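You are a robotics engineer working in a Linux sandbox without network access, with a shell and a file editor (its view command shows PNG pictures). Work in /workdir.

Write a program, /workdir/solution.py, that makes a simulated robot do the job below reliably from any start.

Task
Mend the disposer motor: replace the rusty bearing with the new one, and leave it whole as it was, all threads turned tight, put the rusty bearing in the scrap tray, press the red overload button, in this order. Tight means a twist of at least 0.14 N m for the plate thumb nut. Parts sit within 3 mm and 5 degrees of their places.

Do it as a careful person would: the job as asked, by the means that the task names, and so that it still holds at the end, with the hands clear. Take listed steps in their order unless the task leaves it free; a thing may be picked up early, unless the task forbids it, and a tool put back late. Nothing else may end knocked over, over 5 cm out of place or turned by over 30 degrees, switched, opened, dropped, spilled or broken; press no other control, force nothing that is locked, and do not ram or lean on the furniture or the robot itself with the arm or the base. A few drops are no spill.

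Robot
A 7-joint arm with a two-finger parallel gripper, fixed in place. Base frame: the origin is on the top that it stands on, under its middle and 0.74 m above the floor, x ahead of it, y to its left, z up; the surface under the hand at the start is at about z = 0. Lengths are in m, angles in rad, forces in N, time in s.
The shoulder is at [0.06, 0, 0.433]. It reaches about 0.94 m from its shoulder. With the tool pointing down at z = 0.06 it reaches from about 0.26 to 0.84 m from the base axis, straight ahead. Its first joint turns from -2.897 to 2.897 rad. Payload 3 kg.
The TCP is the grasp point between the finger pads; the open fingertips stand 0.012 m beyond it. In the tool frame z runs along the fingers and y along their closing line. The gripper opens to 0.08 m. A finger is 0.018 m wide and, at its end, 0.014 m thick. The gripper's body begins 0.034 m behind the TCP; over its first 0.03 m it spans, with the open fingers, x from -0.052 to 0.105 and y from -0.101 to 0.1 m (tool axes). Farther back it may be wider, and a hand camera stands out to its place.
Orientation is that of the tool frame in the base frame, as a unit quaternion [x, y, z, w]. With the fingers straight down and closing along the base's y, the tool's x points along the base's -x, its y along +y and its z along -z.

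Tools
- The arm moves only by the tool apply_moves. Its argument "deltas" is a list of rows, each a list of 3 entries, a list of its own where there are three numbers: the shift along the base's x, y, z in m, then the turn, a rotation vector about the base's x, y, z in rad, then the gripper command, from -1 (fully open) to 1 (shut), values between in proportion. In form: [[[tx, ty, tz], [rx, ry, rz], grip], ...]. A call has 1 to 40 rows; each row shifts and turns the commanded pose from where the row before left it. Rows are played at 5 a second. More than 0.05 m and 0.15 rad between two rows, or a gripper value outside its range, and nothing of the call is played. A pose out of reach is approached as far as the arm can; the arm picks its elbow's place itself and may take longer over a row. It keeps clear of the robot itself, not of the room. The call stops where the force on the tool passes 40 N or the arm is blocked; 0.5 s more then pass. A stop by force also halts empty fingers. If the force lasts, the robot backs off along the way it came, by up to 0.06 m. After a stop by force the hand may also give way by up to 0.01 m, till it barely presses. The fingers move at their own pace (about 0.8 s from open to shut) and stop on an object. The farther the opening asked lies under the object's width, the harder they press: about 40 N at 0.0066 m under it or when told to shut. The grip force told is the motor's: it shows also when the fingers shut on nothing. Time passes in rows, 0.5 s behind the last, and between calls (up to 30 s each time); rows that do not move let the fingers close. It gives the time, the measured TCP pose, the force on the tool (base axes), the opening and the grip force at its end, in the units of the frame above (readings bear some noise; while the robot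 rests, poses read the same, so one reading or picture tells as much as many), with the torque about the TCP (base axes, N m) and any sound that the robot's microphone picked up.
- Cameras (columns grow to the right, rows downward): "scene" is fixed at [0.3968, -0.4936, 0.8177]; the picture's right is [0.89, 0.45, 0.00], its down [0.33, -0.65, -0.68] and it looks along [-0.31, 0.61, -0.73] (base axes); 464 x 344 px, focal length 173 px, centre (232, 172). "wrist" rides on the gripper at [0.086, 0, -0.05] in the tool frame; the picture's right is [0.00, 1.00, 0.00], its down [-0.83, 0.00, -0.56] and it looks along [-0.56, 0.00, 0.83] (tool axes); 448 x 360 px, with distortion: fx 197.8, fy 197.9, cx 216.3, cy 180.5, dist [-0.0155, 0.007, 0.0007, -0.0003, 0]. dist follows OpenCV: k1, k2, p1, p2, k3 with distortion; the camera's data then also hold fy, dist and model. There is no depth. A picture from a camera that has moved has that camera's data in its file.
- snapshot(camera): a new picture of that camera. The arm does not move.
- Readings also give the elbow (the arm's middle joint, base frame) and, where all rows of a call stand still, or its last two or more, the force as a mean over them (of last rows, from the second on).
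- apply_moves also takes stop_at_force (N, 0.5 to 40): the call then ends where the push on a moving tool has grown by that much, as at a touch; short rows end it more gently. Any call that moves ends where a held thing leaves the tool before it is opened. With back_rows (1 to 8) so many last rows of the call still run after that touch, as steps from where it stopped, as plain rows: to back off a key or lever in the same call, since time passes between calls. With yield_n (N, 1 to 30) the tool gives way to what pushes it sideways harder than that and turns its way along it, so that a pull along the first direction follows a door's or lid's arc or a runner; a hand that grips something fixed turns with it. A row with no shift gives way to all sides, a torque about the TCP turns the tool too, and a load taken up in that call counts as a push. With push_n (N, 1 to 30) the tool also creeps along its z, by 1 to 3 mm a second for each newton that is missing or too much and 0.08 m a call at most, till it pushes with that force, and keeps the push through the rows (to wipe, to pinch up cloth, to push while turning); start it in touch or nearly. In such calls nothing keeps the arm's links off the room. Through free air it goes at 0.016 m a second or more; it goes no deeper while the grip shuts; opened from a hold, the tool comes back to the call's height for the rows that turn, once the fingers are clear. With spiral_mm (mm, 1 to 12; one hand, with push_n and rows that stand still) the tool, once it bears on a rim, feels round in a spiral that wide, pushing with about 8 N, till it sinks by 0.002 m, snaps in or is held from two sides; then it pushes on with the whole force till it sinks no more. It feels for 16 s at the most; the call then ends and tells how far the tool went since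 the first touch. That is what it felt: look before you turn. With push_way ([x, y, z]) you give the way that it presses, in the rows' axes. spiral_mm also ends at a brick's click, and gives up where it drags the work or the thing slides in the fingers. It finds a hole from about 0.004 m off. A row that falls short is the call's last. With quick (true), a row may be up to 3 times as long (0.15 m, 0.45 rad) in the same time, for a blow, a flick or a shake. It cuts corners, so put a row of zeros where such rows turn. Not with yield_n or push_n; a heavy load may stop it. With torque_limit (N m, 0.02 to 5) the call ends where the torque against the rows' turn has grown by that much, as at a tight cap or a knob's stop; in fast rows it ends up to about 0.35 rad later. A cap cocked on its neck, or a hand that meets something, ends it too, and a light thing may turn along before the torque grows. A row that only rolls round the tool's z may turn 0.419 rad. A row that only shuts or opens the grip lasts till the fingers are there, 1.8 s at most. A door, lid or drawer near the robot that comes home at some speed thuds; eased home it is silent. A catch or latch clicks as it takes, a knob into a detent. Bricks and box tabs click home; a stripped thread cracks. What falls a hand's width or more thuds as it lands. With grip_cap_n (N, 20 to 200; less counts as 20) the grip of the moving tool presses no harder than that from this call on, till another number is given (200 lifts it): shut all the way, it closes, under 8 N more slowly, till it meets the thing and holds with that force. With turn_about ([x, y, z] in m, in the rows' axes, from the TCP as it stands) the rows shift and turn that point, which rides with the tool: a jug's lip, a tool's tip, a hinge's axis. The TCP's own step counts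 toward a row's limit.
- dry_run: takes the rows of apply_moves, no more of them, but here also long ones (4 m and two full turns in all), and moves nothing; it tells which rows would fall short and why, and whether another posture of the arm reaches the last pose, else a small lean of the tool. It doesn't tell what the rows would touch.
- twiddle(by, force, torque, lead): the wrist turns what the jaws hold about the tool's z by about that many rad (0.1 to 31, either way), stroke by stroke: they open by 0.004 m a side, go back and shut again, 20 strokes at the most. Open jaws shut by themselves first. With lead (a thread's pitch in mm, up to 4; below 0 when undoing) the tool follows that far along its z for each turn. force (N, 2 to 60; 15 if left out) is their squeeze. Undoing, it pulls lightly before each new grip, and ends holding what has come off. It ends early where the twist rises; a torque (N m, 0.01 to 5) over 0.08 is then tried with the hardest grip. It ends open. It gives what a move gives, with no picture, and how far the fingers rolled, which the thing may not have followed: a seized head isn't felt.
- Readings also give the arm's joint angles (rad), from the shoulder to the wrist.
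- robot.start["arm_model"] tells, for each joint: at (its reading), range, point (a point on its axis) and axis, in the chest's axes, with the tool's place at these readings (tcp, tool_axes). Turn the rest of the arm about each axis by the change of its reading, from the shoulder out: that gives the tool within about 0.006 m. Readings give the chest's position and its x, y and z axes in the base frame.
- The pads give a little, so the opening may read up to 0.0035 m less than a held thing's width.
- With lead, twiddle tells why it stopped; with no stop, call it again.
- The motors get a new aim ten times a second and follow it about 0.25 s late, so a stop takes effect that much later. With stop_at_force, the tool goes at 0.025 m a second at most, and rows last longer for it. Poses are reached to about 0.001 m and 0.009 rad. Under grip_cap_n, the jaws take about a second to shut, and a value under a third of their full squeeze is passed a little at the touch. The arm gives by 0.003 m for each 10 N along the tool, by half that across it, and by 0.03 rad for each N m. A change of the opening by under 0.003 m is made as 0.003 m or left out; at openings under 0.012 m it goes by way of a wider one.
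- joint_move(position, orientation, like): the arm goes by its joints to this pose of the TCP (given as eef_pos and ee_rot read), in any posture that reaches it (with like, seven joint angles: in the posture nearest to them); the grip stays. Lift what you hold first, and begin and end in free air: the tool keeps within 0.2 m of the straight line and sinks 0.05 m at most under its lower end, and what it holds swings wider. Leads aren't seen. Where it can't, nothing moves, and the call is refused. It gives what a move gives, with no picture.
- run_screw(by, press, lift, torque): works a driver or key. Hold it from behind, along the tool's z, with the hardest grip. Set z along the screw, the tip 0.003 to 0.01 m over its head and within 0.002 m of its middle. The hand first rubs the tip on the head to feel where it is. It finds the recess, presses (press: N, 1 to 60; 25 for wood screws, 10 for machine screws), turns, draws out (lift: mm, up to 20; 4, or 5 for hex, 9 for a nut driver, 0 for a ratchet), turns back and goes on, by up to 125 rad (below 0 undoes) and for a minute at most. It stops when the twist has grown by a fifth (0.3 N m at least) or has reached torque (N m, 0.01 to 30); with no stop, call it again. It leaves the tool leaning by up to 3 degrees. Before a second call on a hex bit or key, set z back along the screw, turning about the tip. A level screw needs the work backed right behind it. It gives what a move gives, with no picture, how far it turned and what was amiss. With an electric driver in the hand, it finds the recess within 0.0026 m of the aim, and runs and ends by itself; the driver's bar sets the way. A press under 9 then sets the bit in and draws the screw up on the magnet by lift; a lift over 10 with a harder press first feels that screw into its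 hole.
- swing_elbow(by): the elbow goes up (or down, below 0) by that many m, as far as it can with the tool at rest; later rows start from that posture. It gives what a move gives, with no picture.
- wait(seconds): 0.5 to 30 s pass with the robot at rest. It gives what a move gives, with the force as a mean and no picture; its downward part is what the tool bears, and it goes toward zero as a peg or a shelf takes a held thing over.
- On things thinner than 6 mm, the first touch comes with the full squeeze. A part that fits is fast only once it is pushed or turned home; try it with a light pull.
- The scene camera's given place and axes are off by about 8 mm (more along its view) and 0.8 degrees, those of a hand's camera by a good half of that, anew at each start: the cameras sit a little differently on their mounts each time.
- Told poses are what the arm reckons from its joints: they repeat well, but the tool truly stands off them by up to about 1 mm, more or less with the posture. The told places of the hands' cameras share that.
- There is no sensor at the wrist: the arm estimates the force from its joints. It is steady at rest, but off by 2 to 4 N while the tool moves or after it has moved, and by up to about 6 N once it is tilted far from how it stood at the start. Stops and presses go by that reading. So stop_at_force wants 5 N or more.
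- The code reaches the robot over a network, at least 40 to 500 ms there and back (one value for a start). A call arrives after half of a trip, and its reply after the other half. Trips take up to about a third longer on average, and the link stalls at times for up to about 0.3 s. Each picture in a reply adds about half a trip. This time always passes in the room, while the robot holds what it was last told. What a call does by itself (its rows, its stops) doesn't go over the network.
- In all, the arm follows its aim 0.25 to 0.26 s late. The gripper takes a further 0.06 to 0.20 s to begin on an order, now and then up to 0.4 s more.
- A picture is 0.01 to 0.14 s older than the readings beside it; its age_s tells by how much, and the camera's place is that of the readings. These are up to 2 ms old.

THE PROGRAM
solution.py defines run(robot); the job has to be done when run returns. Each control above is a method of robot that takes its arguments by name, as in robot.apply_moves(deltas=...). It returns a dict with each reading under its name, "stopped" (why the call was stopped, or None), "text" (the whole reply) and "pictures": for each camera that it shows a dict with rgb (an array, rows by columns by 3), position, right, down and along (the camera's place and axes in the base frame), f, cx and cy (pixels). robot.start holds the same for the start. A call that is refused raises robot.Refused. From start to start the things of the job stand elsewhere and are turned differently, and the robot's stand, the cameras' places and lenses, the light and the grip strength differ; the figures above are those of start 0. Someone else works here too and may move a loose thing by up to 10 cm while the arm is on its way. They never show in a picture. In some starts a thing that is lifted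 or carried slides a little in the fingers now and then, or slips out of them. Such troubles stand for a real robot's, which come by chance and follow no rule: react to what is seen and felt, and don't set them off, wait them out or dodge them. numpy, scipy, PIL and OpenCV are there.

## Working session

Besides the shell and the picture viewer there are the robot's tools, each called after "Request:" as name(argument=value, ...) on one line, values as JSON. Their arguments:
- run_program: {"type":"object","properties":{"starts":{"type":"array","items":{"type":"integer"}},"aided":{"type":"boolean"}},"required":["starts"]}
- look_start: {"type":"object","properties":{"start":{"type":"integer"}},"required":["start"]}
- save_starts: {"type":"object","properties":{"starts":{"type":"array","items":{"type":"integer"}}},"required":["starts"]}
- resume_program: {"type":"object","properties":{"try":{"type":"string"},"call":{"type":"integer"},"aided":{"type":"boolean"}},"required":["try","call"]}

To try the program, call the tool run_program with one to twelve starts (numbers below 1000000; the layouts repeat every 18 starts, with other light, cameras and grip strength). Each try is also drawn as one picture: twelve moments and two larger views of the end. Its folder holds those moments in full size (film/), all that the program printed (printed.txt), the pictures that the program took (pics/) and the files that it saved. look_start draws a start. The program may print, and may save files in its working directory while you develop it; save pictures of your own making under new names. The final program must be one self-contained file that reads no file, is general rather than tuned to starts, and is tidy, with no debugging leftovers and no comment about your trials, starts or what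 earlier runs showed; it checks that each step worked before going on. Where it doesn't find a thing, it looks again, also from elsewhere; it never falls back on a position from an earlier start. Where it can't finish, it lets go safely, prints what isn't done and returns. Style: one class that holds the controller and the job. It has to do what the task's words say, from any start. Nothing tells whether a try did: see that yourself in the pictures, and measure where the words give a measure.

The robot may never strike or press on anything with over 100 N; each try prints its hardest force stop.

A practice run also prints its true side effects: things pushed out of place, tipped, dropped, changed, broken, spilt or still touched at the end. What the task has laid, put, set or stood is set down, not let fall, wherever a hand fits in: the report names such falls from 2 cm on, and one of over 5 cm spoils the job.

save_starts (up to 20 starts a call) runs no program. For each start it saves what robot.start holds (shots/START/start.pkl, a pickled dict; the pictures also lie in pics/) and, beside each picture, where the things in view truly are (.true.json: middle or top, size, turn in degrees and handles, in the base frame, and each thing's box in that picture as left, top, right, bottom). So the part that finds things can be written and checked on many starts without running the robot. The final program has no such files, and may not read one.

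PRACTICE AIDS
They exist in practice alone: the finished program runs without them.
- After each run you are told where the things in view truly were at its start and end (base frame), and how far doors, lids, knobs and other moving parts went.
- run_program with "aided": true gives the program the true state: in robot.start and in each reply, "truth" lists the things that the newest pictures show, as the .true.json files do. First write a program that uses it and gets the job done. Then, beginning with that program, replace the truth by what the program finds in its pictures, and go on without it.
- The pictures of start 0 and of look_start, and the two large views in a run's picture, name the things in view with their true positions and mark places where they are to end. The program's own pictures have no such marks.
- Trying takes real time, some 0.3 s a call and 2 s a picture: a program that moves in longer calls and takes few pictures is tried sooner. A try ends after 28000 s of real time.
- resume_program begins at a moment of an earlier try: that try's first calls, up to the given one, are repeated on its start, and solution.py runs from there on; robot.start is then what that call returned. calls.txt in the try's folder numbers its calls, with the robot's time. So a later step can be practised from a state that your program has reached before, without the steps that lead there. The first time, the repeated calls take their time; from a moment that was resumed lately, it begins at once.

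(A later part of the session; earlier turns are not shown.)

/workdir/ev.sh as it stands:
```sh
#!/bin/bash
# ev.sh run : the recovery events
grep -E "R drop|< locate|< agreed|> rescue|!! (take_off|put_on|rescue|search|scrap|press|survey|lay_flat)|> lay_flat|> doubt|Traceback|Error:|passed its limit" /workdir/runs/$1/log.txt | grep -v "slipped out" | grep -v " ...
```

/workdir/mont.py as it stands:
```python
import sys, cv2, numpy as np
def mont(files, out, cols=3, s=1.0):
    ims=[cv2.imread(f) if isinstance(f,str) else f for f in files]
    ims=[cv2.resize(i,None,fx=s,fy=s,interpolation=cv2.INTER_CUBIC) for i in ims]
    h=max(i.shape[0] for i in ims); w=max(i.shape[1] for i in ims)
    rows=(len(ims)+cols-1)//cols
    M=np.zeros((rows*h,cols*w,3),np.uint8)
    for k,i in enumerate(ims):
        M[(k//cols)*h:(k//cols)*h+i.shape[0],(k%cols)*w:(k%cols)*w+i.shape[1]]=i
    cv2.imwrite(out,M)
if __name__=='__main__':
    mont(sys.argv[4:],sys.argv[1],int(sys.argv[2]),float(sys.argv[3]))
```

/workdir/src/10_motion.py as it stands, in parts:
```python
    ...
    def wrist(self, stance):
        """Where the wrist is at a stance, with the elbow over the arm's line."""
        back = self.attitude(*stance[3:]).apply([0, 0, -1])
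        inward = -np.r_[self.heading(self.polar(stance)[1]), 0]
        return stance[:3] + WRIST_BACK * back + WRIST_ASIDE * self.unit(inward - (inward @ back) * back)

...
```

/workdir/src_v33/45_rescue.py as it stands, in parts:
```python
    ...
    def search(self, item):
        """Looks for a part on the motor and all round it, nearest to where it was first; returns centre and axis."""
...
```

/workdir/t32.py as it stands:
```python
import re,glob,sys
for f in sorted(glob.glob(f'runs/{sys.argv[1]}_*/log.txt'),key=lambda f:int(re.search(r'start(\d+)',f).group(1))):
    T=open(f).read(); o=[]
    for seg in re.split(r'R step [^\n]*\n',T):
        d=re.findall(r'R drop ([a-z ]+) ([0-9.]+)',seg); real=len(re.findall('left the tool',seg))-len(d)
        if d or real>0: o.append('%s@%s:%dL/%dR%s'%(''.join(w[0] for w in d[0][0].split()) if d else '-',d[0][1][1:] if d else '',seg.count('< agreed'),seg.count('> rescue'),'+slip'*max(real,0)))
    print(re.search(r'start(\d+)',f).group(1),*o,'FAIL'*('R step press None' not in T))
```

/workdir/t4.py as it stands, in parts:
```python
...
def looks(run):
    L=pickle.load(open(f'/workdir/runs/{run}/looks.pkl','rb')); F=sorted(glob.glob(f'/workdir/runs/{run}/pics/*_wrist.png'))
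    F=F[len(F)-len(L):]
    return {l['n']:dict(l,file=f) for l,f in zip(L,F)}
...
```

```bash
cd /workdir && python3 t32.py 035; for s in 58 69 71 74 77; do echo == $s; ./ev.sh 035_start$s 700 | tail -1; ./ev.sh 035_start$s 700 | grep drop | tail -1; done
```

```text
58 nn@.088:4L/1R c@.042:3L/2R rb@.193:1L/0R nb@.143:3L/2R c@.042:2L/1R p@.118:25L/4R FAIL
66 nn@.081:3L/0R c@.023:2L/1R rb@.047:2L/1R nb@.176:1L/0R c@.023:2L/1R p@.077:3L/1R fn@.173:1L/0R 
67 nn@.113:3L/1R c@.034:10L/1R nb@.185:1L/0R c@.052:2L/1R p@.023:8L/3R fn@.188:1L/0R 
68 nn@.204:2L/0R c@.108:2L/1R rb@.05:10L/1R nb@.19:9L/0R c@.043:2L/1R p@.071:3L/1R fn@.171:1L/0R 
69 nn@.111:20L/2R c@.092:2L/0R rb@.025:10L/1R FAIL
70 nn@.209:2L/0R c@.055:4L/2R rb@.024:2L/1R nb@.03:2L/1R c@.165:1L/0R p@.046:3L/1R fn@.113:2L/1R -@:1L/0R+slip 
71 nn@.216:2L/0R c@.024:5L/4R+slip rb@.047:2L/1R nb@.234:6L/3R c@.202:1L/0R p@.066:3L/1R fn@.086:19L/5R+slip FAIL
72 -@:2L/0R+slip c@.096:2L/1R rb@.024:3L/2R nb@.1:3L/1R c@.049:2L/1R p@.129:2L/1R fn@.134:2L/1R 
74 nn@.14:3L/1R c@.082:4L/2R rb@.049:26L/2R FAIL
77 nn@.112:3L/1R c@.015:3L/2R rb@.048:2L/1R nb@.044:2L/1R c@.03:2L/1R p@.124:25L/2R FAIL
78 nn@.077:3L/1R c@.024:2L/1R rb@.046:2L/1R nb@.219:1L/0R c@.246:1L/0R p@.174:2L/1R fn@.17:1L/0R 
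83 nn@.155:2L/0R c@.039:12L/2R nb@.225:1L/0R c@.038:2L/1R p@.075:4L/2R fn@.154:2L/1R 
== 58

 drop plate 0.118 L0.37,z0.016,a0.99 L0.17,z0.039,a0.92 L0.33,z0.100,a0.00 L0.30,z0.100,a0.01 L0.41,z0.101,a0.00 L0.47,z0.076,a0.42 L0.55,z0.079,a0.00 RESC !! rescue ('the hand finds no way down to the place') L0.17,z0.033,a0.94 L0.43,z0.076,a0.40 L0.33,z0.096,a0.00 L0.38,z0.098,a0.03 L0.36,z0.015,a0.99 L0.56,z0.100,a0.00 RESC !! rescue ('the hand finds no way down to the place') L0.17,z0.040,a0.91 L0.35,z0.072,a0.54 L0.50,z0.101,a0.02 RESC !! rescue ('the hand finds no way down to the place') L0.17,z0.038,a0.93 L0.31,z0.084,a0.01 L0.39,z0.080,a0.22 L0.37,z0.017,a0.99 L0.40,z0.101,a0.01 L0.38,z0.081,a0.00 L0.48,z0.074,a0.44 L0.34,z0.097,a0.01 L0.32,z0.019,a0.99 RESC !! rescue ('the plate cou
== 69

 drop rusty bearing 0.025 L0.48,z0.123,a0.87 A0.41 L0.43,z0.124,a0.84 L0.28,z0.031,a0.15 A0.57 L0.31,z0.033,a0.07 A0.21 L0.24,z0.114,a0.48 L0.30,z0.033,a0.03 L0.28,z0.032,a0.04 L0.49,z0.124,a0.84 L0.49,z0.124,a0.86 RESC LAY A2.37 !! put_on ('the hand finds no way down to the place') !! put_on ('the hand finds no way down to the place') !! put_on ('the hand finds no way down to the place') !! put_on ('the hand finds no way down to the place') !! put_on ('the hand finds no way down to the place') !! put_on ('the hand finds no way down to the place') !! put_on ('the hand finds no way down to the place') !! put_on ('the hand finds no way down to the place') 
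== 71

 drop far nut 0.086 A0.43 L0.26,z0.008,a0.13 A1.09 L0.52,z0.011,a0.03 RESC LAY A1.89 !! put_on ('the far nut does not lie flat') A2.11 RESC !! rescue ('the far nut could not be lifted') A2.07 L0.74,z0.007,a0.92 RESC LAY A1.92 A1.76 > doubt far stud !! put_on ('the far nut was not gripped on its seat') L0.53,z0.166,a0.03 RESC LAY A1.93 !! put_on ('the far nut does not lie flat') A2.06 L0.68,z0.005,a0.99 RESC LAY A1.86 > doubt far stud !! put_on ('the far nut was not gripped on its seat') L0.22,z0.174,a0.99 A0.76 L0.37,z0.007,a0.96 A0.32 L0.15,z0.025,a0.76 A1.61 L0.13,z0.022,a0.98 A0.58 L0.45,z0.175,a0.98 A0.85 L0.17,z0.022,a0.99 A0.43 L0.41,z0.175,a0.99 A2.51 !! search Enough() Traceback (mos
== 74

 drop rusty bearing 0.049 L0.26,z0.129,a0.16 A0.18 L0.29,z0.147,a0.14 L0.32,z0.130,a0.24 A0.18 L0.26,z0.034,a0.31 A0.21 L0.35,z0.033,a0.18 A0.54 L0.25,z0.032,a0.07 A0.20 L0.29,z0.032,a0.03 A0.19 L0.35,z0.032,a0.56 L0.33,z0.128,a0.23 RESC !! rescue ('the rusty bearing could not be lifted') A0.45 L0.22,z0.031,a0.16 L0.27,z0.128,a0.15 A0.41 L0.30,z0.035,a0.21 A0.20 L0.29,z0.031,a0.12 L0.32,z0.033,a0.12 A0.22 L0.32,z0.033,a0.15 L0.27,z0.036,a0.26 L0.28,z0.032,a0.56 L0.31,z0.033,a0.14 RESC !! rescue ('the rusty bearing could not be lifted') A0.72 L0.26,z0.032,a0.00 L0.24,z0.130,a0.17 A0.59 L0.31,z0.032,a0.13 A0.17 L0.24,z0.034,a0.10 A0.21 L0.29,z0.031,a0.16 L0.36,z0.128,a0.19 L0.31,z0.145,a0.18 L
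== 77

 drop plate 0.124 L0.48,z0.079,a0.04 L0.25,z0.108,a0.67 L0.35,z0.080,a0.30 A0.35 L0.44,z0.079,a0.00 L0.42,z0.080,a0.44 L0.34,z0.007,a1.00 L0.42,z0.008,a1.00 L0.33,z0.075,a0.41 L0.36,z0.007,a1.00 RESC !! rescue ('the hand finds no way down to the place') L0.33,z0.075,a0.40 L0.23,z0.103,a0.69 L0.47,z0.074,a0.45 L0.36,z0.007,a1.00 L0.46,z0.097,a0.03 L0.39,z0.084,a0.01 L0.33,z0.008,a1.00 L0.34,z0.077,a0.36 L0.36,z0.007,a1.00 RESC !! rescue ('the hand finds no way down to the place') L0.33,z0.078,a0.32 L0.24,z0.109,a0.65 L0.43,z0.078,a0.41 L0.38,z0.079,a0.07 L0.44,z0.097,a0.04 L0.40,z0.085,a0.02 L0.34,z0.009,a0.99 !! search Enough() Traceback (most recent call last): 
```

```bash
cd /workdir && n=$(grep -n "> put_on bearing" runs/035_start69/log.txt | head -1 | cut -d: -f1); sed -n "$n,$((n+75))p" runs/035_start69/log.txt | cut -c1-250
```

```text
> put_on bearing new bearing
 > take_up {name:new bearing,pose:[0.2967 0.1182 0.0040 0.0000 0.0000 0.0000],lost:False,misses:()}
  #478 apply t=1071 n=3  p=[0.3880 0.2339 0.2346] f=[-0.2,-1.9,-1.0] tz=0.06 gap=0.049 j=[1.2,0.4,-0.7,2.3,-2.6,-0.6,2.1]
  #479 dry would fall short: row 8, 10, 13, 17 (row 8: joint 5, 6 at its end (1 is at the shoulder); short by 0.003 m and
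  #480 dry would fall short: row 8, 10, 13, 17 (row 8: joint 5, 6 at its end (1 is at the shoulder); short by 0.003 m and
  #481 dry would fall short: row 8, 10, 12, 15 (row 8: joint 5, 6 at its end (1 is at the shoulder); short by 0.007 m and
  #482 dry would fall short: row 8, 10, 12, 15 (row 8: joint 5, 6 at its end (1 is at the shoulder); short by 0.007 m and
  #483 dry would fall short: row 14 (row 14: joint 5, 6 at its end (1 is at the shoulder); short by 0.008 m and 0.14 rad;
  #484 dry would fall short: row 14 (row 14: joint 5, 6 at its end (1 is at the shoulder); short by 0.008 m and 0.14 rad;
  #485 dry would fall short: row 10, 14 (row 10: joint 5, 6 at its end (1 is at the shoulder); short by 0.007 m and 0.14 
  #486 dry would fall short: row 10, 14 (row 10: joint 5, 6 at its end (1 is at the shoulder); short by 0.007 m and 0.14 
  #487 dry would fall short: row 9, 11, 14 (row 9: joint 5, 6 at its end (1 is at the shoulder); short by 0.018 m and 0.1
  #488 dry would fall short: row 9, 11, 14 (row 9: joint 5, 6 at its end (1 is at the shoulder); short by 0.018 m and 0.1
  #489 dry every row is in reach
  #490 apply t=1080 n=15  p=[0.2397 0.2584 0.2141] f=[3.5,-1.3,-1.2] tz=0.17 gap=0.049 j=[1.1,0.3,-0.3,2.4,-2.8,-0.6,0.7]
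  #491 dry every row is in reach
  #492 apply t=1083 n=7  p=[0.2966 0.1184 0.0838] f=[1.1,-1.1,0.4] tz=0.16 gap=0.049 j=[0.4,0.6,-0.2,2.5,-2.5,-0.2,-0.2]
  < go_down [0.2967 0.1182 0.0188 3.0000 -0.1200]
  #493 snap ('disposer motor', [0.563, 0.109, 0.083], 44.0) ('new bearing', [0.299, 0.119, 0.01], 27.0) ('otor end plate', [0.444, -0.059, 0.01], 40.0) ('rusty bearing', [0.377, 0.208, 0.006], 159.0, 180) ('jam scrap', None, 19.0) ('e bearing tray', 
  sightings view493 ((0.7555,[0.2993 0.1185 0.0051 0.0000 0.0000 0.0000]))
  > close_on {name:new bearing,pose:[0.2993 0.1185 0.0040 0.0000 0.0000 0.0000],lost:False,misses:()} view493 3 -0.12
   fit (view493) d= [-0.3, 0.0, 0.6, 0.0, 0.0, 0.0] 0.78
   #494 apply t=1085 n=2  p=[0.2987 0.1188 0.0444] f=[1.3,-1.9,-0.7] tz=-0.05 gap=0.049 j=[0.3,0.7,-0.1,2.4,-2.5,-0.2,-0.2]
   #495 snap ('disposer motor', [0.563, 0.109, 0.083], 44.0) ('new bearing', [0.299, 0.119, 0.01], 27.0) ('otor end plate', [0.444, -0.059, 0.01], 40.0) ('rusty bearing', [0.377, 0.208, 0.006], 159.0, 180) ('jam scrap', None, 19.0) ('e bearing tray',
   fit (view493,view495) d= [0.2, -0.1, 0.3, 0.0, 0.0, 0.0] 0.74
   #496 apply t=1087 n=2  p=[0.2988 0.1185 0.0391] f=[2.2,-1.9,1.5] tz=0.09 gap=0.049 j=[0.3,0.7,-0.1,2.4,-2.5,-0.1,-0.2]
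   #497 apply t=1089 n=8 {'stop_at_force': 8} p=[0.2990 0.1181 0.0193] f=[1.3,-2.6,1.2] tz=0.19 gap=0.049 j=[0.3,0.8,-0.0,2.4,-2.5,-0.1,-0.2]
   #498 apply t=1091 n=4  p=[0.2989 0.1182 0.0192] f=[1.4,-2.3,1.2] tz=0.16 gap=0.034 j=[0.3,0.8,-0.0,2.4,-2.5,-0.1,-0.2]
   #499 snap ('disposer motor', [0.563, 0.109, 0.083], 44.0) ('new bearing', [0.299, 0.118, 0.01], 27.0) ('otor end plate', [0.444, -0.059, 0.01], 40.0) ('jam scrap', None, 19.0) ('e bearing tray', [0.299, 0.119, 0.006], 27.0)
   fit (view499) d= [0.2, -0.6, -0.1, 0.0, -0.1, 0.1] 0.63
   < check_hold True [ 2.2  0.3 14.2] [-0.122 -0.003]
  #500 apply t=1096 n=15  p=[0.2397 0.2586 0.2141] f=[1.5,-3.4,-2.6] tz=-0.13 gap=0.034 j=[1.2,0.3,-0.4,2.4,-2.8,-0.6,0.6]
 > set_down
  #501 dry would fall short: row 3, 5, 6, 7, 8, 9, 10, 11, 12, 13, 14, 15 (row 3: joint 5, 6 at its end (1 is at the shou
  #502 dry would fall short: row 3, 4, 5, 6, 7, 8, 9, 10, 11, 12, 13, 14, 15 (row 3: joint 5, 6 at its end (1 is at the s
  #503 dry would fall short: row 2, 3, 4, 5, 6, 7, 8, 9, 10, 11, 12, 13, 14, 15 (row 2: joint 5, 6 at its end (1 is at th
  #504 dry would fall short: row 2, 3, 4, 5, 6, 7, 8, 9, 10, 11, 12, 13, 14, 15 (row 2: joint 5, 6 at its end (1 is at th
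  #505 dry would fall short: row 4, 6, 7, 8, 9, 10, 11, 12, 13, 14, 15, 16 (row 4: joint 5, 6 at its end (1 is at the sho
  #506 dry would fall short: row 5, 7, 9, 11, 13, 14, 15, 16, 17, 18, 19 (row 5: joint 5, 6 at its end (1 is at the shoul
  #507 dry would fall short: row 3, 4, 5, 6, 7, 8, 9, 10, 11, 12, 13, 14, 15 (row 3: joint 5, 6 at its end (1 is at the s
  #508 dry would fall short: row 7, 9, 11, 13, 15, 17, 18, 19, 20, 21, 22 (row 7: joint 5, 6 at its end (1 is at the shou
  #509 dry would fall short: row 5, 7, 9, 10, 11, 12, 13, 14, 15, 16, 17 (row 5: joint 5, 6 at its end (1 is at the shoul
  #510 dry would fall short: row 4, 5, 6, 7, 8, 9, 10, 11, 12, 13, 14, 15 (row 4: joint 5, 6 at its end (1 is at the shou
  #511 dry would fall short: row 7, 9, 11, 13, 15, 16, 17, 18, 19, 20 (row 7: joint 5, 6 at its end (1 is at the shoulder
  #512 dry would fall short: row 3, 4, 5, 6, 7, 8, 9, 10, 11, 12, 13, 14, 15 (row 3: joint 5, 6 at its end (1 is at the s
  #513 dry would fall short: row 6, 9 (row 6: joint 5, 6 at its end (1 is at the shoulder); short by 0.02 m and 0.122 rad
  #514 dry would fall short: row 16, 17, 18, 19, 20, 21, 22 (row 16: joint 6, 7 at its end (1 is at the shoulder); short 
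  #515 dry would fall short: row 1, 2, 3, 4, 5 (row 1: joint 5, 6 at its end (1 is at the shoulder); short by 0.018 m and
  #516 dry would fall short: row 17, 18, 19, 20, 21, 22, 23, 24, 25 (row 17: joint 6, 7 at its end (1 is at the shoulder)
  #517 dry would fall short: row 6, 8, 10, 11, 12, 13, 14, 15, 16, 17 (row 6: joint 5, 6 at its end (1 is at the shoulder
  #518 dry would fall short: row 8, 10, 12, 14, 16, 17, 18, 19, 20 (row 8: joint 5, 6 at its end (1 is at the shoulder); 
  #519 dry would fall short: row 4, 5, 6, 7, 8, 9, 10, 11, 12, 13, 14, 15 (row 4: joint 5, 6 at its end (1 is at the shou
  #520 dry would fall short: row 11, 13, 15, 17, 19, 21, 22, 23 (row 11: joint 5, 6 at its end (1 is at the shoulder); sh
  #521 dry would fall short: row 2, 3, 4, 5, 6, 7, 8, 9, 10, 11, 12, 13, 14, 15 (row 2: joint 5, 6 at its end (1 is at th
  #522 dry would fall short: row 2, 3, 4, 5, 6, 7, 8, 9, 10, 11, 12, 13, 14, 15 (row 2: joint 5, 6 at its end (1 is at th
  #523 dry would fall short: row 2, 3, 4, 5, 6, 7, 8, 9, 10, 11, 12, 13, 14, 15 (row 2: joint 5, 6 at its end (1 is at th
  #524 dry would fall short: row 2, 3, 4, 5, 6, 7, 8, 9, 10, 11, 12, 13, 14, 15 (row 2: joint 5, 6 at its end (1 is at th
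  #525 dry would fall short: row 3, 5, 6, 7, 8, 9, 10, 11, 12, 13, 14, 15 (row 3: joint 5, 6 at its end (1 is at the shou
  #526 dry would fall short: row 3, 4, 5, 6, 7, 8, 9, 10, 11, 12, 13, 14, 15 (row 3: joint 5, 6 at its end (1 is at the s
  #527 dry would fall short: row 2, 3, 4, 5, 6, 7, 8, 9, 10, 11, 12, 13, 14, 15 (row 2: joint 5, 6 at its end (1 is at th
  #528 dry would fall short: row 2, 3, 4, 5, 6, 7, 8, 9, 10, 11, 12, 13, 14, 15 (row 2: joint 5, 6 at its end (1 is at th
  #529 dry would fall short: row 4, 6, 7, 8, 9, 10, 11, 12, 13, 14, 15, 16 (row 4: joint 5, 6 at its end (1 is at the sho
  #530 dry would fall short: row 5, 7, 9, 11, 13, 14, 15, 16, 17, 18, 19 (row 5: joint 5, 6 at its end (1 is at the shoul
  #531 dry would fall short: row 3, 4, 5, 6, 7, 8, 9, 10, 11, 12, 13, 14, 15 (row 3: joint 5, 6 at its end (1 is at the s
  #532 dry would fall short: row 7, 9, 11, 13, 15, 17, 18, 19, 20, 21, 22 (row 7: joint 5, 6 at its end (1 is at the shou
  #533 dry would fall short: row 5, 7, 9, 10, 11, 12, 13, 14, 15, 16, 17 (row 5: joint 5, 6 at its end (1 is at the shoul
  #534 dry would fall short: row 4, 5, 6, 7, 8, 9, 10, 11, 12, 13, 14, 15 (row 4: joint 5, 6 at its end (1 is at the shou
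  #535 dry would fall short: row 7, 9, 11, 13, 15, 16, 17, 18, 19, 20 (row 7: joint 5, 6 at its end (1 is at the shoulder
  #536 dry would fall short: row 3, 4, 5, 6, 7, 8, 9, 10, 11, 12, 13, 14, 15 (row 3: joint 5, 6 at its end (1 is at the s
  #537 dry would fall short: row 6, 9 (row 6: joint 5, 6 at its end (1 is at the shoulder); short by 0.02 m and 0.122 rad
  #538 dry would fall short: row 16, 17, 18, 19, 20, 21, 22 (row 16: joint 6, 7 at its end (1 is at the shoulder); short 
  #539 dry would fall short: row 1, 2, 3, 4, 5 (row 1: joint 5, 6 at its end (1 is at the shoulder); short by 0.018 m and
  #540 dry would fall short: row 17, 18, 19, 20, 21, 22, 23, 24, 25 (row 17: joint 6, 7 at its end (1 is at the shoulder)
  #541 dry would fall short: row 6, 8, 10, 11, 12, 13, 14, 15, 16, 17 (row 6: joint 5, 6 at its end (1 is at the shoulder
  #542 dry would fall short: row 8, 10, 12, 14, 16, 17, 18, 19, 20 (row 8: joint 5, 6 at its end (1 is at the shoulder); 
  #543 dry would fall short: row 4, 5, 6, 7, 8, 9, 10, 11, 12, 13, 14, 15 (row 4: joint 5, 6 at its end (1 is at the shou
```

View /workdir/runs/035_start69/film.png

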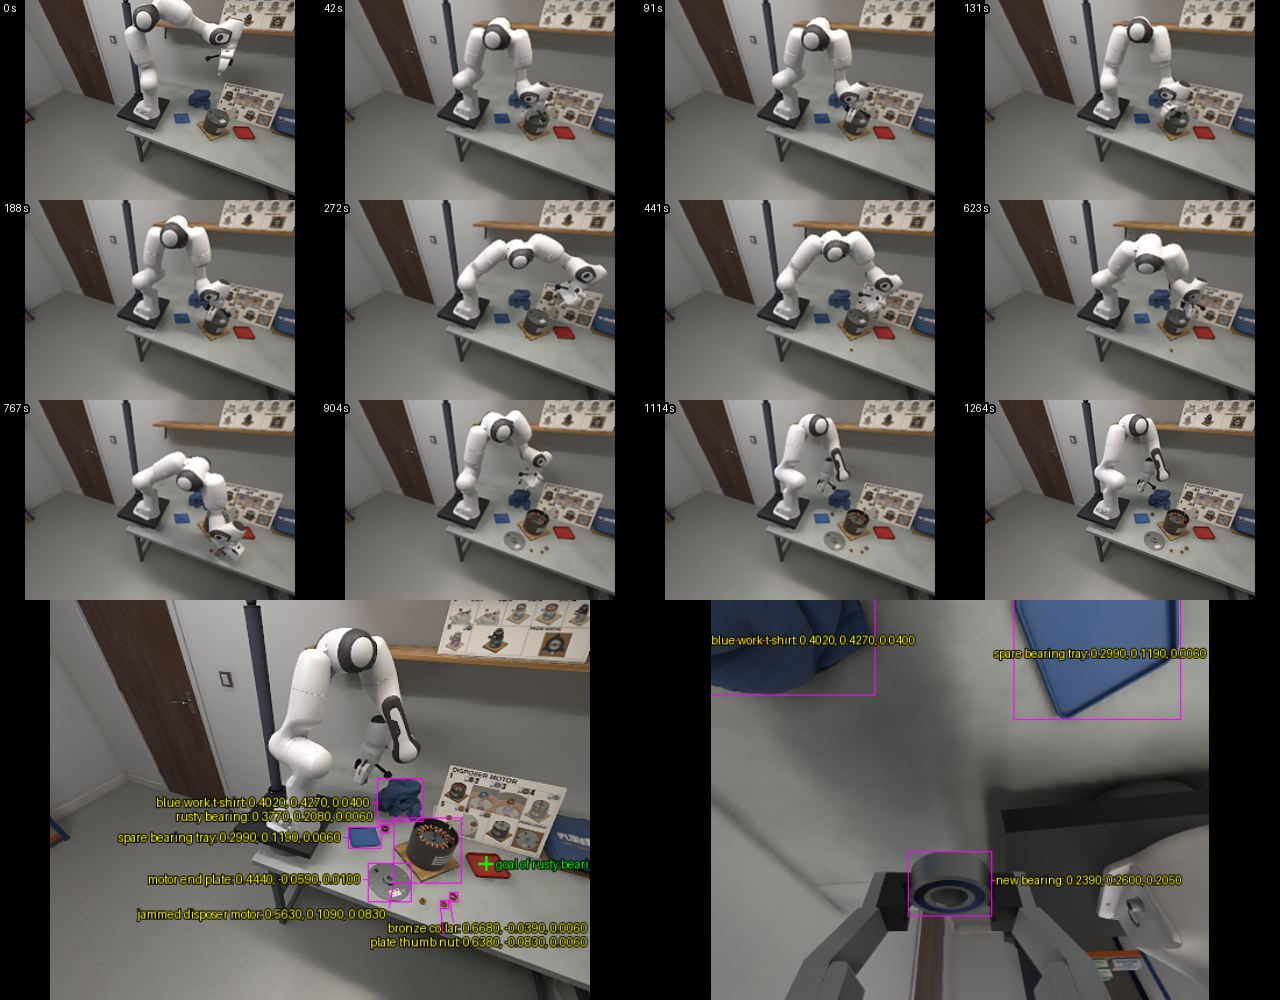

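```bash
cd /workdir && cat > t39.py <<'EOF'
import re,sys,glob,numpy as np
for run in sys.argv[1:]:
  for d in sorted(glob.glob(f'runs/{run}_start*')):
    J=[]
    for l in open(d+'/log.txt'):
        m=re.search(r'#(\d+) .* p=\[([^\]]*)\].* j=\[([^\]]*)\]',l)
        if m: J.append([int(m[1])]+[float(x) for x in m[2].split()]+[float(x) for x in m[3].split(',')])
    J=np.array(J); hi=J[J[:,3]>0.2]
    k=np.abs(hi[:,8]).argmax()
    first=J[np.abs(J[:,8])>1.7]
    print(d[5:], 'max|j5| high %.1f at #%d'%(abs(hi[k,8]),hi[k,0]), 'all %.1f'%np.abs(J[:,8]).max(), 'n>1.7:',len(first), first[0].tolist() if len(first) else '')
EOF
python3 t39.py 033 035
```

```text
033_start54 max|j5| high 0.6 at #172 all 1.5 n>1.7: 0 
033_start55 max|j5| high 2.2 at #431 all 2.2 n>1.7: 1 [431.0, 0.5287, -0.1201, 0.215, -1.0, 0.3, 0.7, 2.5, -2.2, 0.4, -0.8]
033_start56 max|j5| high 0.9 at #263 all 1.5 n>1.7: 0 
033_start57 max|j5| high 0.4 at #207 all 0.8 n>1.7: 0 
033_start58 max|j5| high 0.9 at #90 all 1.1 n>1.7: 0 
033_start59 max|j5| high 0.6 at #170 all 1.4 n>1.7: 0 
033_start60 max|j5| high 1.1 at #172 all 1.5 n>1.7: 0 
033_start61 max|j5| high 0.8 at #256 all 0.8 n>1.7: 0 
033_start62 max|j5| high 0.7 at #172 all 1.2 n>1.7: 0 
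033_start63 max|j5| high 0.6 at #257 all 0.8 n>1.7: 0 
033_start64 max|j5| high 1.0 at #252 all 1.7 n>1.7: 0 
033_start65 max|j5| high 0.9 at #245 all 1.7 n>1.7: 0 
035_start58 max|j5| high 1.2 at #297 all 1.6 n>1.7: 0 
035_start66 max|j5| high 0.8 at #400 all 1.1 n>1.7: 0 
035_start67 max|j5| high 1.6 at #465 all 2.1 n>1.7: 9 [104.0, 0.4068, 0.0108, 0.0541, -0.1, 0.6, 0.0, 2.6, 1.8, 0.5, -3.1]
035_start68 max|j5| high 2.0 at #343 all 2.0 n>1.7: 1 [343.0, 0.4883, 0.2005, 0.2152, 0.1, 0.2, 0.3, 2.5, -2.0, 0.3, -0.8]
035_start69 max|j5| high 2.8 at #490 all 2.8 n>1.7: 24 [154.0, 0.5052, -0.0193, 0.053, -0.6, 0.7, 0.5, 2.3, 2.2, 0.2, -3.2]
035_start70 max|j5| high 1.9 at #276 all 1.9 n>1.7: 8 [276.0, 0.4196, 0.3161, 0.2157, 0.7, 0.2, 0.1, 2.5, -1.9, 0.4, -0.7]
035_start71 max|j5| high 2.2 at #846 all 2.2 n>1.7: 1 [846.0, 0.6605, 0.0535, 0.2157, -0.1, 0.5, 0.2, 2.1, -2.2, 0.2, -0.9]
035_start72 max|j5| high 1.5 at #322 all 1.5 n>1.7: 0 
035_start74 max|j5| high 2.3 at #466 all 2.7 n>1.7: 10 [466.0, 0.1449, 0.445, 0.2156, -0.2, 1.3, 1.4, 2.7, -2.3, 1.3, 1.7]
035_start77 max|j5| high 1.2 at #417 all 1.8 n>1.7: 4 [470.0, 0.3167, 0.2622, 0.0134, -1.4, -0.9, 2.6, 2.4, 1.8, 0.5, -2.2]
035_start78 max|j5| high 0.9 at #205 all 1.2 n>1.7: 0 
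035_start83 max|j5| high 0.6 at #456 all 1.0 n>1.7: 0 
```

```bash
cd /workdir && n=$(grep -n "R drop far nut" runs/035_start71/log.txt | head -1 | cut -d: -f1); sed -n "$n,\$p" runs/035_start71/log.txt | grep -E "thread_on|tighten|doubt|!!|check_hold|snap" | sed -E "s/\('(disposer motor|otor end plate|rusty bearing|jam scrap|erload button|e bearing tray|scrap tray)[^)]*\)//g" | cut -c1-200 | head -90
```

```text
 !! put_on RuntimeError('the far nut slipped out of the fingers')
 #823 snap  ('new bearing', [0.52, 0.154, 0.132], -136.0)  ('late thumb nut', [0.462, 0.189, 0.16], -155.0)   ('verload button', [0.519, 0.094, 0.153], None)  
 #825 snap  ('new bearing', [0.52, 0.154, 0.132], -136.0)  ('late thumb nut', [0.462, 0.189, 0.16], -155.0) ('late thumb nut', [0.659, 0.054, 0.01], -98.0, 90)   ('verload button', [0.519, 0.094, 0.15
 #827 snap  ('new bearing', [0.52, 0.154, 0.132], -136.0)  ('late thumb nut', [0.462, 0.189, 0.16], -155.0) ('late thumb nut', [0.659, 0.054, 0.01], -98.0, 90)   ('verload button', [0.519, 0.094, 0.15
 #829 snap  ('new bearing', [0.52, 0.154, 0.132], -136.0)  ('late thumb nut', [0.462, 0.189, 0.16], -155.0) ('late thumb nut', [0.659, 0.054, 0.01], -98.0, 90)   ('verload button', [0.519, 0.094, 0.15
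 #831 snap  ('new bearing', [0.52, 0.154, 0.132], -136.0)  ('late thumb nut', [0.462, 0.189, 0.16], -155.0) ('late thumb nut', [0.659, 0.054, 0.01], -98.0, 90)   ('verload button', [0.519, 0.094, 0.15
 #833 snap  ('new bearing', [0.52, 0.154, 0.132], -136.0)  ('late thumb nut', [0.659, 0.054, 0.01], -98.0, 90)   ('verload button', [0.519, 0.094, 0.153], None) 
 #856 snap  ('new bearing', [0.52, 0.154, 0.132], -136.0)  ('late thumb nut', [0.462, 0.189, 0.16], -155.0) ('late thumb nut', [0.564, -0.054, 0.006], 142.0, 180)   ('verload button', [0.519, 0.094, 0
 #858 snap  ('new bearing', [0.52, 0.154, 0.132], -136.0)  ('late thumb nut', [0.462, 0.189, 0.16], -155.0) ('late thumb nut', [0.564, -0.054, 0.006], 142.0, 180)   ('verload button', [0.519, 0.094, 0
 #860 snap  ('new bearing', [0.52, 0.154, 0.132], -136.0)  ('late thumb nut', [0.564, -0.054, 0.006], 142.0, 180)   ('verload button', [0.519, 0.094, 0.153], None) 
  #866 snap  ('new bearing', [0.52, 0.154, 0.132], -136.0)  ('late thumb nut', [0.564, -0.054, 0.006], 142.0, 180)    
   #868 snap  ('new bearing', [0.52, 0.154, 0.132], -136.0)  ('late thumb nut', [0.564, -0.054, 0.006], 142.0, 180)    
   !! close_on RuntimeError('the far nut does not lie flat')
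  !! take_up RuntimeError('the far nut does not lie flat')
 !! put_on RuntimeError('the far nut does not lie flat')
 #872 snap  ('new bearing', [0.52, 0.154, 0.132], -136.0)  ('late thumb nut', [0.462, 0.189, 0.16], -155.0) ('late thumb nut', [0.564, -0.054, 0.006], 142.0, 180)   ('verload button', [0.519, 0.094, 0
 #874 snap  ('new bearing', [0.52, 0.154, 0.132], -136.0)  ('late thumb nut', [0.462, 0.189, 0.16], -155.0) ('late thumb nut', [0.564, -0.054, 0.006], 142.0, 180)   ('verload button', [0.519, 0.094, 0
 #876 snap  ('new bearing', [0.52, 0.154, 0.132], -136.0)  ('late thumb nut', [0.564, -0.054, 0.006], 142.0, 180)   ('verload button', [0.519, 0.094, 0.153], None) 
 !! rescue RuntimeError('the far nut could not be lifted')
 #892 snap  ('new bearing', [0.52, 0.154, 0.132], -136.0)  ('late thumb nut', [0.462, 0.189, 0.16], -155.0) ('late thumb nut', [0.574, -0.054, 0.006], 138.0, 180)   ('verload button', [0.519, 0.094, 0
 #894 snap  ('new bearing', [0.52, 0.154, 0.132], -136.0)  ('late thumb nut', [0.462, 0.189, 0.16], -155.0) ('late thumb nut', [0.574, -0.054, 0.006], 138.0, 180)   ('verload button', [0.519, 0.094, 0
 #896 snap  ('new bearing', [0.52, 0.154, 0.132], -136.0)  ('late thumb nut', [0.574, -0.054, 0.006], 138.0, 180)   ('verload button', [0.519, 0.094, 0.153], None) 
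 #920 snap
 #922 snap
 #924 snap
  #930 snap
   #932 snap
   #939 snap  ('new bearing', [0.52, 0.154, 0.132], -136.0)  ('late thumb nut', [0.554, -0.058, 0.006], 146.0, 180)    
   < check_hold True [-7.9 -0.2 17.3] [-0.054 -0.004]
  !! take_up RuntimeError('the far nut slipped out of the fingers')
 !! put_on RuntimeError('the far nut slipped out of the fingers')
 #945 snap  ('new bearing', [0.52, 0.154, 0.132], -136.0)  ('late thumb nut', [0.462, 0.189, 0.16], -155.0) ('late thumb nut', [0.547, -0.053, 0.006], 169.0, 180)   ('verload button', [0.519, 0.094, 0
 #947 snap  ('new bearing', [0.52, 0.154, 0.132], -136.0)  ('late thumb nut', [0.462, 0.189, 0.16], -155.0) ('late thumb nut', [0.547, -0.053, 0.006], 169.0, 180)   ('verload button', [0.519, 0.094, 0
 #949 snap  ('new bearing', [0.52, 0.154, 0.132], -136.0)  ('late thumb nut', [0.547, -0.053, 0.006], 169.0, 180)   ('verload button', [0.519, 0.094, 0.153], None) 
  #955 snap  ('new bearing', [0.52, 0.154, 0.132], -136.0)  ('late thumb nut', [0.547, -0.053, 0.006], 169.0, 180)    
   #957 snap  ('new bearing', [0.52, 0.154, 0.132], -136.0)  ('late thumb nut', [0.547, -0.053, 0.006], 169.0, 180)    
   #963 snap  ('new bearing', [0.52, 0.154, 0.132], -136.0)  ('late thumb nut', [0.548, -0.053, 0.006], 169.0, 180)    
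   < check_hold True [-8.5 -0.  17.5] [-0.037 -0.009]
 #966 snap  ('new bearing', [0.52, 0.154, 0.132], -136.0)  ('late thumb nut', [0.462, 0.189, 0.16], -155.0) ('late thumb nut', [0.58, 0.119, 0.207], -178.0, 180)   ('verload button', [0.519, 0.094, 0.
 < check_hold True [-8.2 -0.2 17.5] [-0.037 -0.009]
 #968 snap  ('new bearing', [0.52, 0.154, 0.132], -136.0)  ('late thumb nut', [0.462, 0.189, 0.16], -155.0) ('late thumb nut', [0.576, 0.111, 0.184], -178.0, 180)   ('verload button', [0.519, 0.094, 0
 < check_hold True [-8.2 -0.5 17.5] [-0.038 -0.009]
 > thread_on far stud
 > tighten far stud
  > doubt far stud
    #987 snap  ('new bearing', [0.526, 0.146, 0.132], -140.0)  ('late thumb nut', [0.469, 0.185, 0.16], -159.0) ('late thumb nut', [0.563, 0.137, 0.165], 85.0, 90)   ('verload button', [0.52, 0.086, 0
    #989 snap  ('new bearing', [0.526, 0.146, 0.132], -140.0)  ('late thumb nut', [0.469, 0.185, 0.16], -159.0) ('late thumb nut', [0.563, 0.137, 0.165], 85.0, 90)   ('verload button', [0.52, 0.086, 0
   !! doubt RuntimeError('the far nut was not gripped on its seat')
  !! tighten RuntimeError('the far nut was not gripped on its seat')
 !! put_on RuntimeError('the far nut was not gripped on its seat')
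 #992 snap  ('new bearing', [0.526, 0.146, 0.132], -140.0)  ('late thumb nut', [0.469, 0.185, 0.16], -159.0) ('late thumb nut', [0.563, 0.137, 0.165], 85.0, 90)   ('verload button', [0.52, 0.086, 0.15
 #994 snap  ('new bearing', [0.526, 0.146, 0.132], -140.0)  ('late thumb nut', [0.469, 0.185, 0.16], -159.0) ('late thumb nut', [0.563, 0.137, 0.165], 85.0, 90)   ('verload button', [0.52, 0.086, 0.15
 #996 snap  ('new bearing', [0.526, 0.146, 0.132], -140.0)  ('late thumb nut', [0.469, 0.185, 0.16], -159.0) ('late thumb nut', [0.563, 0.137, 0.165], 85.0, 90)   ('verload button', [0.52, 0.086, 0.15
 #1020 snap  ('new bearing', [0.526, 0.146, 0.132], -140.0)  ('late thumb nut', [0.469, 0.185, 0.16], -159.0) ('late thumb nut', [0.563, -0.064, 0.006], 138.0, 180)   ('verload button', [0.52, 0.086, 
 #1022 snap  ('new bearing', [0.526, 0.146, 0.132], -140.0)  ('late thumb nut', [0.469, 0.185, 0.16], -159.0) ('late thumb nut', [0.563, -0.064, 0.006], 138.0, 180)   ('verload button', [0.52, 0.086, 
 #1024 snap  ('new bearing', [0.526, 0.146, 0.132], -140.0)  ('late thumb nut', [0.563, -0.064, 0.006], 138.0, 180)   ('verload button', [0.52, 0.086, 0.153], None) 
  #1030 snap  ('new bearing', [0.526, 0.146, 0.132], -140.0)  ('late thumb nut', [0.563, -0.064, 0.006], 138.0, 180)    
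   #1032 snap  ('new bearing', [0.526, 0.146, 0.132], -140.0)  ('late thumb nut', [0.563, -0.064, 0.006], 138.0, 180)    
   !! close_on RuntimeError('the far nut does not lie flat')
  !! take_up RuntimeError('the far nut does not lie flat')
 !! put_on RuntimeError('the far nut does not lie flat')
 #1036 snap  ('new bearing', [0.526, 0.146, 0.132], -140.0)  ('late thumb nut', [0.469, 0.185, 0.16], -159.0) ('late thumb nut', [0.563, -0.064, 0.006], 138.0, 180)   ('verload button', [0.52, 0.086, 
 #1038 snap  ('new bearing', [0.526, 0.146, 0.132], -140.0)  ('late thumb nut', [0.469, 0.185, 0.16], -159.0) ('late thumb nut', [0.563, -0.064, 0.006], 138.0, 180)   ('verload button', [0.52, 0.086, 
 #1040 snap  ('new bearing', [0.526, 0.146, 0.132], -140.0)  ('late thumb nut', [0.563, -0.064, 0.006], 138.0, 180)   ('verload button', [0.52, 0.086, 0.153], None) 
 #1062 snap
 #1064 snap
 #1066 snap
  #1072 snap
   #1074 snap
   #1079 snap  ('new bearing', [0.526, 0.146, 0.132], -140.0)  ('late thumb nut', [0.562, -0.063, 0.006], 115.0, 180)    
   < check_hold True [-0.8 -0.4 14.5] [-0.006  0.002]
 #1082 snap  ('new bearing', [0.526, 0.146, 0.132], -140.0)  ('late thumb nut', [0.469, 0.185, 0.16], -159.0) ('late thumb nut', [0.583, 0.106, 0.205], 125.0, 180)   ('verload button', [0.52, 0.086, 0
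 < check_hold True [-0.4 -0.4 14.6] [-0.006  0.002]
 #1084 snap  ('new bearing', [0.526, 0.146, 0.132], -140.0)  ('late thumb nut', [0.469, 0.185, 0.16], -159.0) ('late thumb nut', [0.583, 0.106, 0.179], 125.0, 180)   ('verload button', [0.52, 0.086, 0
 < check_hold True [-8.7 -0.3 20. ] [-0.053  0.005]
 > thread_on far stud
 > tighten far stud
  > doubt far stud
    #1103 snap  ('new bearing', [0.526, 0.145, 0.132], -140.0)  ('late thumb nut', [0.47, 0.185, 0.16], -159.0) ('late thumb nut', [0.757, -0.06, 0.006], -153.0)   ('verload button', [0.52, 0.085, 0.1
   !! doubt RuntimeError('the far nut was not gripped on its seat')
  !! tighten RuntimeError('the far nut was not gripped on its seat')
 !! put_on RuntimeError('the far nut was not gripped on its seat')
 #1106 snap  ('new bearing', [0.526, 0.145, 0.132], -140.0)  ('late thumb nut', [0.47, 0.185, 0.16], -159.0) ('late thumb nut', [0.757, -0.06, 0.006], -153.0)   ('verload button', [0.52, 0.085, 0.153]
 #1108 snap  ('new bearing', [0.526, 0.145, 0.132], -140.0)  ('late thumb nut', [0.47, 0.185, 0.16], -159.0) ('late thumb nut', [0.757, -0.06, 0.006], -153.0)   ('verload button', [0.52, 0.085, 0.153]
 #1110 snap  ('new bearing', [0.526, 0.145, 0.132], -140.0)  ('late thumb nut', [0.47, 0.185, 0.16], -159.0)   ('verload button', [0.52, 0.085, 0.153], None)  
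 #1112 snap  ('new bearing', [0.526, 0.145, 0.132], -140.0)  ('late thumb nut', [0.47, 0.185, 0.16], -159.0) ('late thumb nut', [0.757, -0.06, 0.006], -153.0)   ('verload button', [0.52, 0.085, 0.153]
 #1114 snap  ('new bearing', [0.526, 0.145, 0.132], -140.0)  ('late thumb nut', [0.47, 0.185, 0.16], -159.0) ('late thumb nut', [0.757, -0.06, 0.006], -153.0)   ('verload button', [0.52, 0.085, 0.153]
 #1116 snap  ('new bearing', [0.526, 0.145, 0.132], -140.0)  ('late thumb nut', [0.47, 0.185, 0.16], -159.0) ('late thumb nut', [0.757, -0.06, 0.006], -153.0)   ('verload button', [0.52, 0.085, 0.153]
 #1118 snap  ('new bearing', [0.526, 0.145, 0.132], -140.0)  ('late thumb nut', [0.47, 0.185, 0.16], -159.0) ('late thumb nut', [0.757, -0.06, 0.006], -153.0)   ('verload button', [0.52, 0.085, 0.153]
 #1120 snap  ('new bearing', [0.526, 0.145, 0.132], -140.0)  ('late thumb nut', [0.47, 0.185, 0.16], -159.0) ('late thumb nut', [0.757, -0.06, 0.006], -153.0)   ('verload button', [0.52, 0.085, 0.153]
```

```bash
cd /workdir && ls runs/035_start71/pics | head -5; ls *.py | tr '\n' ' '; grep -n -B8 -A1 "check_hold True \[-[78]" runs/035_start71/log.txt | grep -E "fit|check_hold" | cut -c1-160; grep -n -B3 "does not lie flat" runs/035_start71/log.txt | grep fit | cut -c1-160
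```

```text
000_scene.json
000_scene.png
000_wrist.json
000_wrist.png
004_wrist.json
dev.py e1.py e2.py e3.py e4.py e5.py e6.py e7.py e8.py e9.py ed.py geo.py lib_x.py mont.py p1.py p10.py p11.py p12.py p13.py p14.py p2.py p3.py p4.py p5.py p6.py p7.py p8.py p9.py show.py solution.py t1.py t10.py t11.py t12.py t13.py t14.py t15.py t16.py t17.py t18.py t19.py t2.py t20.py t21.py t22.py t23.py t24.py t25.py t26.py t27.py t28.py t29.py t3.py t30.py t31.py t32.py t33.py t34.py t35.py t36.py t37.py t38.py t39.py t4.py t5.py t6.py t7.py t8.py t9.py tracer.py x1.py 1366-   fit (view939) d= [0.1, -0.7, -0.0, 0.0, 0.5, -0.7] 0.31
1367-   fit (view939) d= [0.5, -0.2, -0.4, 0.0, -36.2, 40.3] 0.50
1368:   < check_hold True [-7.9 -0.2 17.3] [-0.054 -0.004]
1408-   fit (view963) d= [0.1, 0.6, 0.1, 0.0, 0.0, -0.7] 0.39
1409-   fit (view963) d= [0.6, 0.1, -0.5, 0.0, -24.3, 35.0] 0.56
1410:   < check_hold True [-8.5 -0.  17.5] [-0.037 -0.009]
1414- fit (view966) d= [-0.2, -0.6, 0.4, 0.2, 0.0, 0.0] 0.67
1415- fit (view966) d= [-0.0, -0.3, -0.0, 0.0, -0.0, 0.2] 0.50
1416- fit (view966) d= [0.4, 0.3, -0.5, 0.0, -0.3, -0.1] 0.53
1417: < check_hold True [-8.2 -0.2 17.5] [-0.037 -0.009]
1420- fit (view968) d= [0.0, -0.0, 0.2, 0.0, 0.0, 0.0] 0.64
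1421- fit (view968) d= [0.3, -0.2, -0.0, 0.0, -0.2, 0.3] 0.52
1422: < check_hold True [-8.2 -0.5 17.5] [-0.038 -0.009]
1603- fit (view1082) d= [-0.2, 0.1, 0.2, -1.7, 0.0, 0.0] 0.67
1604- fit (view1082) d= [-0.2, -0.4, -0.0, 0.0, -0.2, 0.3] 0.52
1605- < check_hold True [-0.4 -0.4 14.6] [-0.006  0.002]
1608- fit (view1084) d= [0.1, 0.0, 0.2, -1.8, 0.0, 0.0] 0.62
1609- fit (view1084) d= [-0.2, 0.1, -0.0, 0.0, -0.5, 0.3] 0.48
1610- fit (view1084) d= [0.1, 0.4, -0.5, 0.0, -40.0, 24.6] 0.59
1611: < check_hold True [-8.7 -0.3 20. ] [-0.053  0.005]
522-   fit (view379,view381) d= [-0.2, -0.0, 0.3, 0.0, 0.0, 0.0] 0.43
1258-   fit (view866,view868) d= [-0.1, 0.1, -0.2, 0.0, 0.0, 0.0] 0.49
1522-   fit (view1030,view1032) d= [-0.1, 0.2, -0.2, 0.0, 0.0, 0.0] 0.49
```

```bash
cd /workdir && cat dev.py; cat t25.py | head -60; ls runs/035_start71/pics | tail -4; ls runs/035_start71/pics | grep -E "^(0?93|0?86|108|107)"
```

```text
import numpy as np, cv2, pickle, glob, time
from scipy.spatial.transform import Rotation
from mont import mont
np.set_printoptions(suppress=True,linewidth=200)
def source(): return ''.join(open(f).read() for f in sorted(glob.glob('/workdir/src/*.py')))
NS={}
exec(compile(source(),'sol','exec'),NS)
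globals().update({k:v for k,v in NS.items() if k.isupper()})
class Fake:
    def __init__(s,st): s.start=st
def make(st=None):
    return NS['MotorMender'](Fake(st or pickle.load(open('/workdir/shots/0/start.pkl','rb'))))
def draw(M,view,rgb,shape,pose,S=3,held=False,box=None,mount=None):
    im=cv2.resize(rgb[:,:,::-1],None,fx=S,fy=S,interpolation=cv2.INTER_CUBIC)
    _,px,_=M.edges(view,shape,pose,mount,held=held)
    for p in px: cv2.circle(im,tuple(np.round((p+.5)*S-.5).astype(int)),1,(0,255,0),-1)
    if box is not None:
        c=px.mean(0) if len(px) else np.array([216,180]); a=np.clip((c-box/2).astype(int),0,[448-box,360-box])*S; im=im[a[1]:a[1]+box*S,a[0]:a[0]+box*S]
    return im
from t4 import *
import re
for run in sys.argv[2:]:
    T=open(f'runs/{run}/log.txt').read(); L=looks(run)
    for d in re.finditer('R drop (%s)'%sys.argv[1],T):
        name=d.group(1); U=T[d.start():]; 
        for m in list(re.finditer(r'> rescue .*\} \[([^]]*)\] \[([^]]*)\]',U))[:1]:
            n=int(re.findall(r'#(\d+) snap',U[:m.start()])[0]); M,v,_=restore(L[n]); R=M.turn(M.motor); o=np.r_[M.motor[:2],0]
            t=next((t for k in sorted(L) if n<=k<n+8 for t in L[k]['truth'] if name[-6:] in t['name']),None)
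            c=np.array(m.group(1).split(),float); a=np.array(m.group(2).split(),float)
            loc=lambda p:'r%.1f az%.0f z%.1f'%(np.hypot(*(p-o)[:2])*1e3,np.degrees(np.arctan2(*(p-o)[1::-1])),p[2]*1e3)
            print(run,name,'true',t and (loc(np.array(t['centre'])),t.get('tilt')),'est',loc(c),'axis az%.0f z%.2f'%(np.degrees(np.arctan2(a[1],a[0])),a[2]))
            for l in U[m.end():].split('\n')[1:16]:
                if '!!' in l or 'lay_flat' in l: print('   ',l.strip()[:60]); break
                if 'go_down' in l: print('    yaw %.0f'%np.degrees(float(l.split()[-2])),end='')
                if "'stop_at_force': 8" in l or ' n=4 ' in l or ('go_down' not in l and "'stop_at_force': 15" in l): print(' |',loc(np.array(re.search(r'p=\[([^]]*)',l).group(1).split(),float)-(0,0,.012)),re.search(r'gap=\S*',l).group(0),'STOP'*('stopped' in l),end='')
996_wrist.json
996_wrist.png
998_wrist.json
998_wrist.png
1088_wrist.json
1088_wrist.png
865_wrist.json
865_wrist.png
931_wrist.json
931_wrist.png
933_wrist.json
933_wrist.png
937_wrist.json
937_wrist.png
939_wrist.json
939_wrist.png
```

```bash
cd /workdir && cat t4.py mont.py; python3 - <<'EOF'
import pickle
L=pickle.load(open('/workdir/runs/035_start71/looks.pkl','rb'))
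print(len(L),[l['n'] for l in L][-40:])
import glob,re
P=sorted(int(re.findall(r'(\d+)_wrist',p)[0]) for p in glob.glob('/workdir/runs/035_start71/pics/*wrist.png'))
print(len(P),P[-40:])
EOF
```

```text
from dev import *
import json,sys
def looks(run):
    L=pickle.load(open(f'/workdir/runs/{run}/looks.pkl','rb')); F=sorted(glob.glob(f'/workdir/runs/{run}/pics/*_wrist.png'))
    F=F[len(F)-len(L):]
    return {l['n']:dict(l,file=f) for l,f in zip(L,F)}
def restore(l,M=None):
    M=M or make(); M.state=l['state']; M.follow_arm(); M.mount=l['mount'].copy(); M.motor=l['motor']; M.held=l['held']; M.hold=l['hold']; M.fitted=dict(l['fitted']); M.lying=l['lying']; M.calibrated=True
    j=json.load(open(l['file'][:-3]+'json')); j['rgb']=cv2.imread(l['file'])[:,:,::-1].copy()
    v=M.develop(j,l['state']['finger_gap']); v['tool']=M.tool.as_matrix()
    return M,v,j['rgb']
if __name__=='__main__':
  for run in ('011_start2','011_start3','011_start10','011_start17'):
    L=looks(run); ns=[n for n in L if not L[n]['mount'].any()]
    M,v,_=restore(L[ns[0]]); M.calibrated=False; sh=M.motor_shape()
    p=M.sightings(v,sh,M.motor,.15)[0][1]; o=[]
    for n in ns[3:8]:
        M,v,_=restore(L[n]); M.calibrated=False; M.mount[2]+=p[2]
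        s=M.sightings(v,sh,M.motor,.13,count=2); o.append((round(s[0][0],2),round(s[0][1][2]*1000,1),round(s[0][1][3],3)) if s else None)
    print(run,p.round(4),o)
import sys, cv2, numpy as np
def mont(files, out, cols=3, s=1.0):
    ims=[cv2.imread(f) if isinstance(f,str) else f for f in files]
    ims=[cv2.resize(i,None,fx=s,fy=s,interpolation=cv2.INTER_CUBIC) for i in ims]
    h=max(i.shape[0] for i in ims); w=max(i.shape[1] for i in ims)
    rows=(len(ims)+cols-1)//cols
    M=np.zeros((rows*h,cols*w,3),np.uint8)
    for k,i in enumerate(ims):
        M[(k//cols)*h:(k//cols)*h+i.shape[0],(k%cols)*w:(k%cols)*w+i.shape[1]]=i
    cv2.imwrite(out,M)
if __name__=='__main__':
    mont(sys.argv[4:],sys.argv[1],int(sys.argv[2]),float(sys.argv[3]))
190 [1024, 1030, 1032, 1036, 1038, 1040, 1062, 1064, 1066, 1072, 1074, 1079, 1082, 1084, 1103, 1106, 1108, 1110, 1112, 1114, 1116, 1118, 1120, 1122, 1124, 1126, 1128, 1130, 1132, 1134, 1136, 1138, 1140, 1142, 1144, 1146, 1148, 1150, 1152, 1154]
191 [1092, 1098, 1100, 1104, 1106, 1108, 1130, 1132, 1134, 1141, 1143, 1148, 1151, 1153, 1172, 1175, 1177, 1179, 1181, 1183, 1185, 1187, 1189, 1191, 1193, 1195, 1197, 1200, 1202, 1204, 1206, 1208, 1210, 1212, 1214, 1216, 1218, 1220, 1222, 1224]
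```

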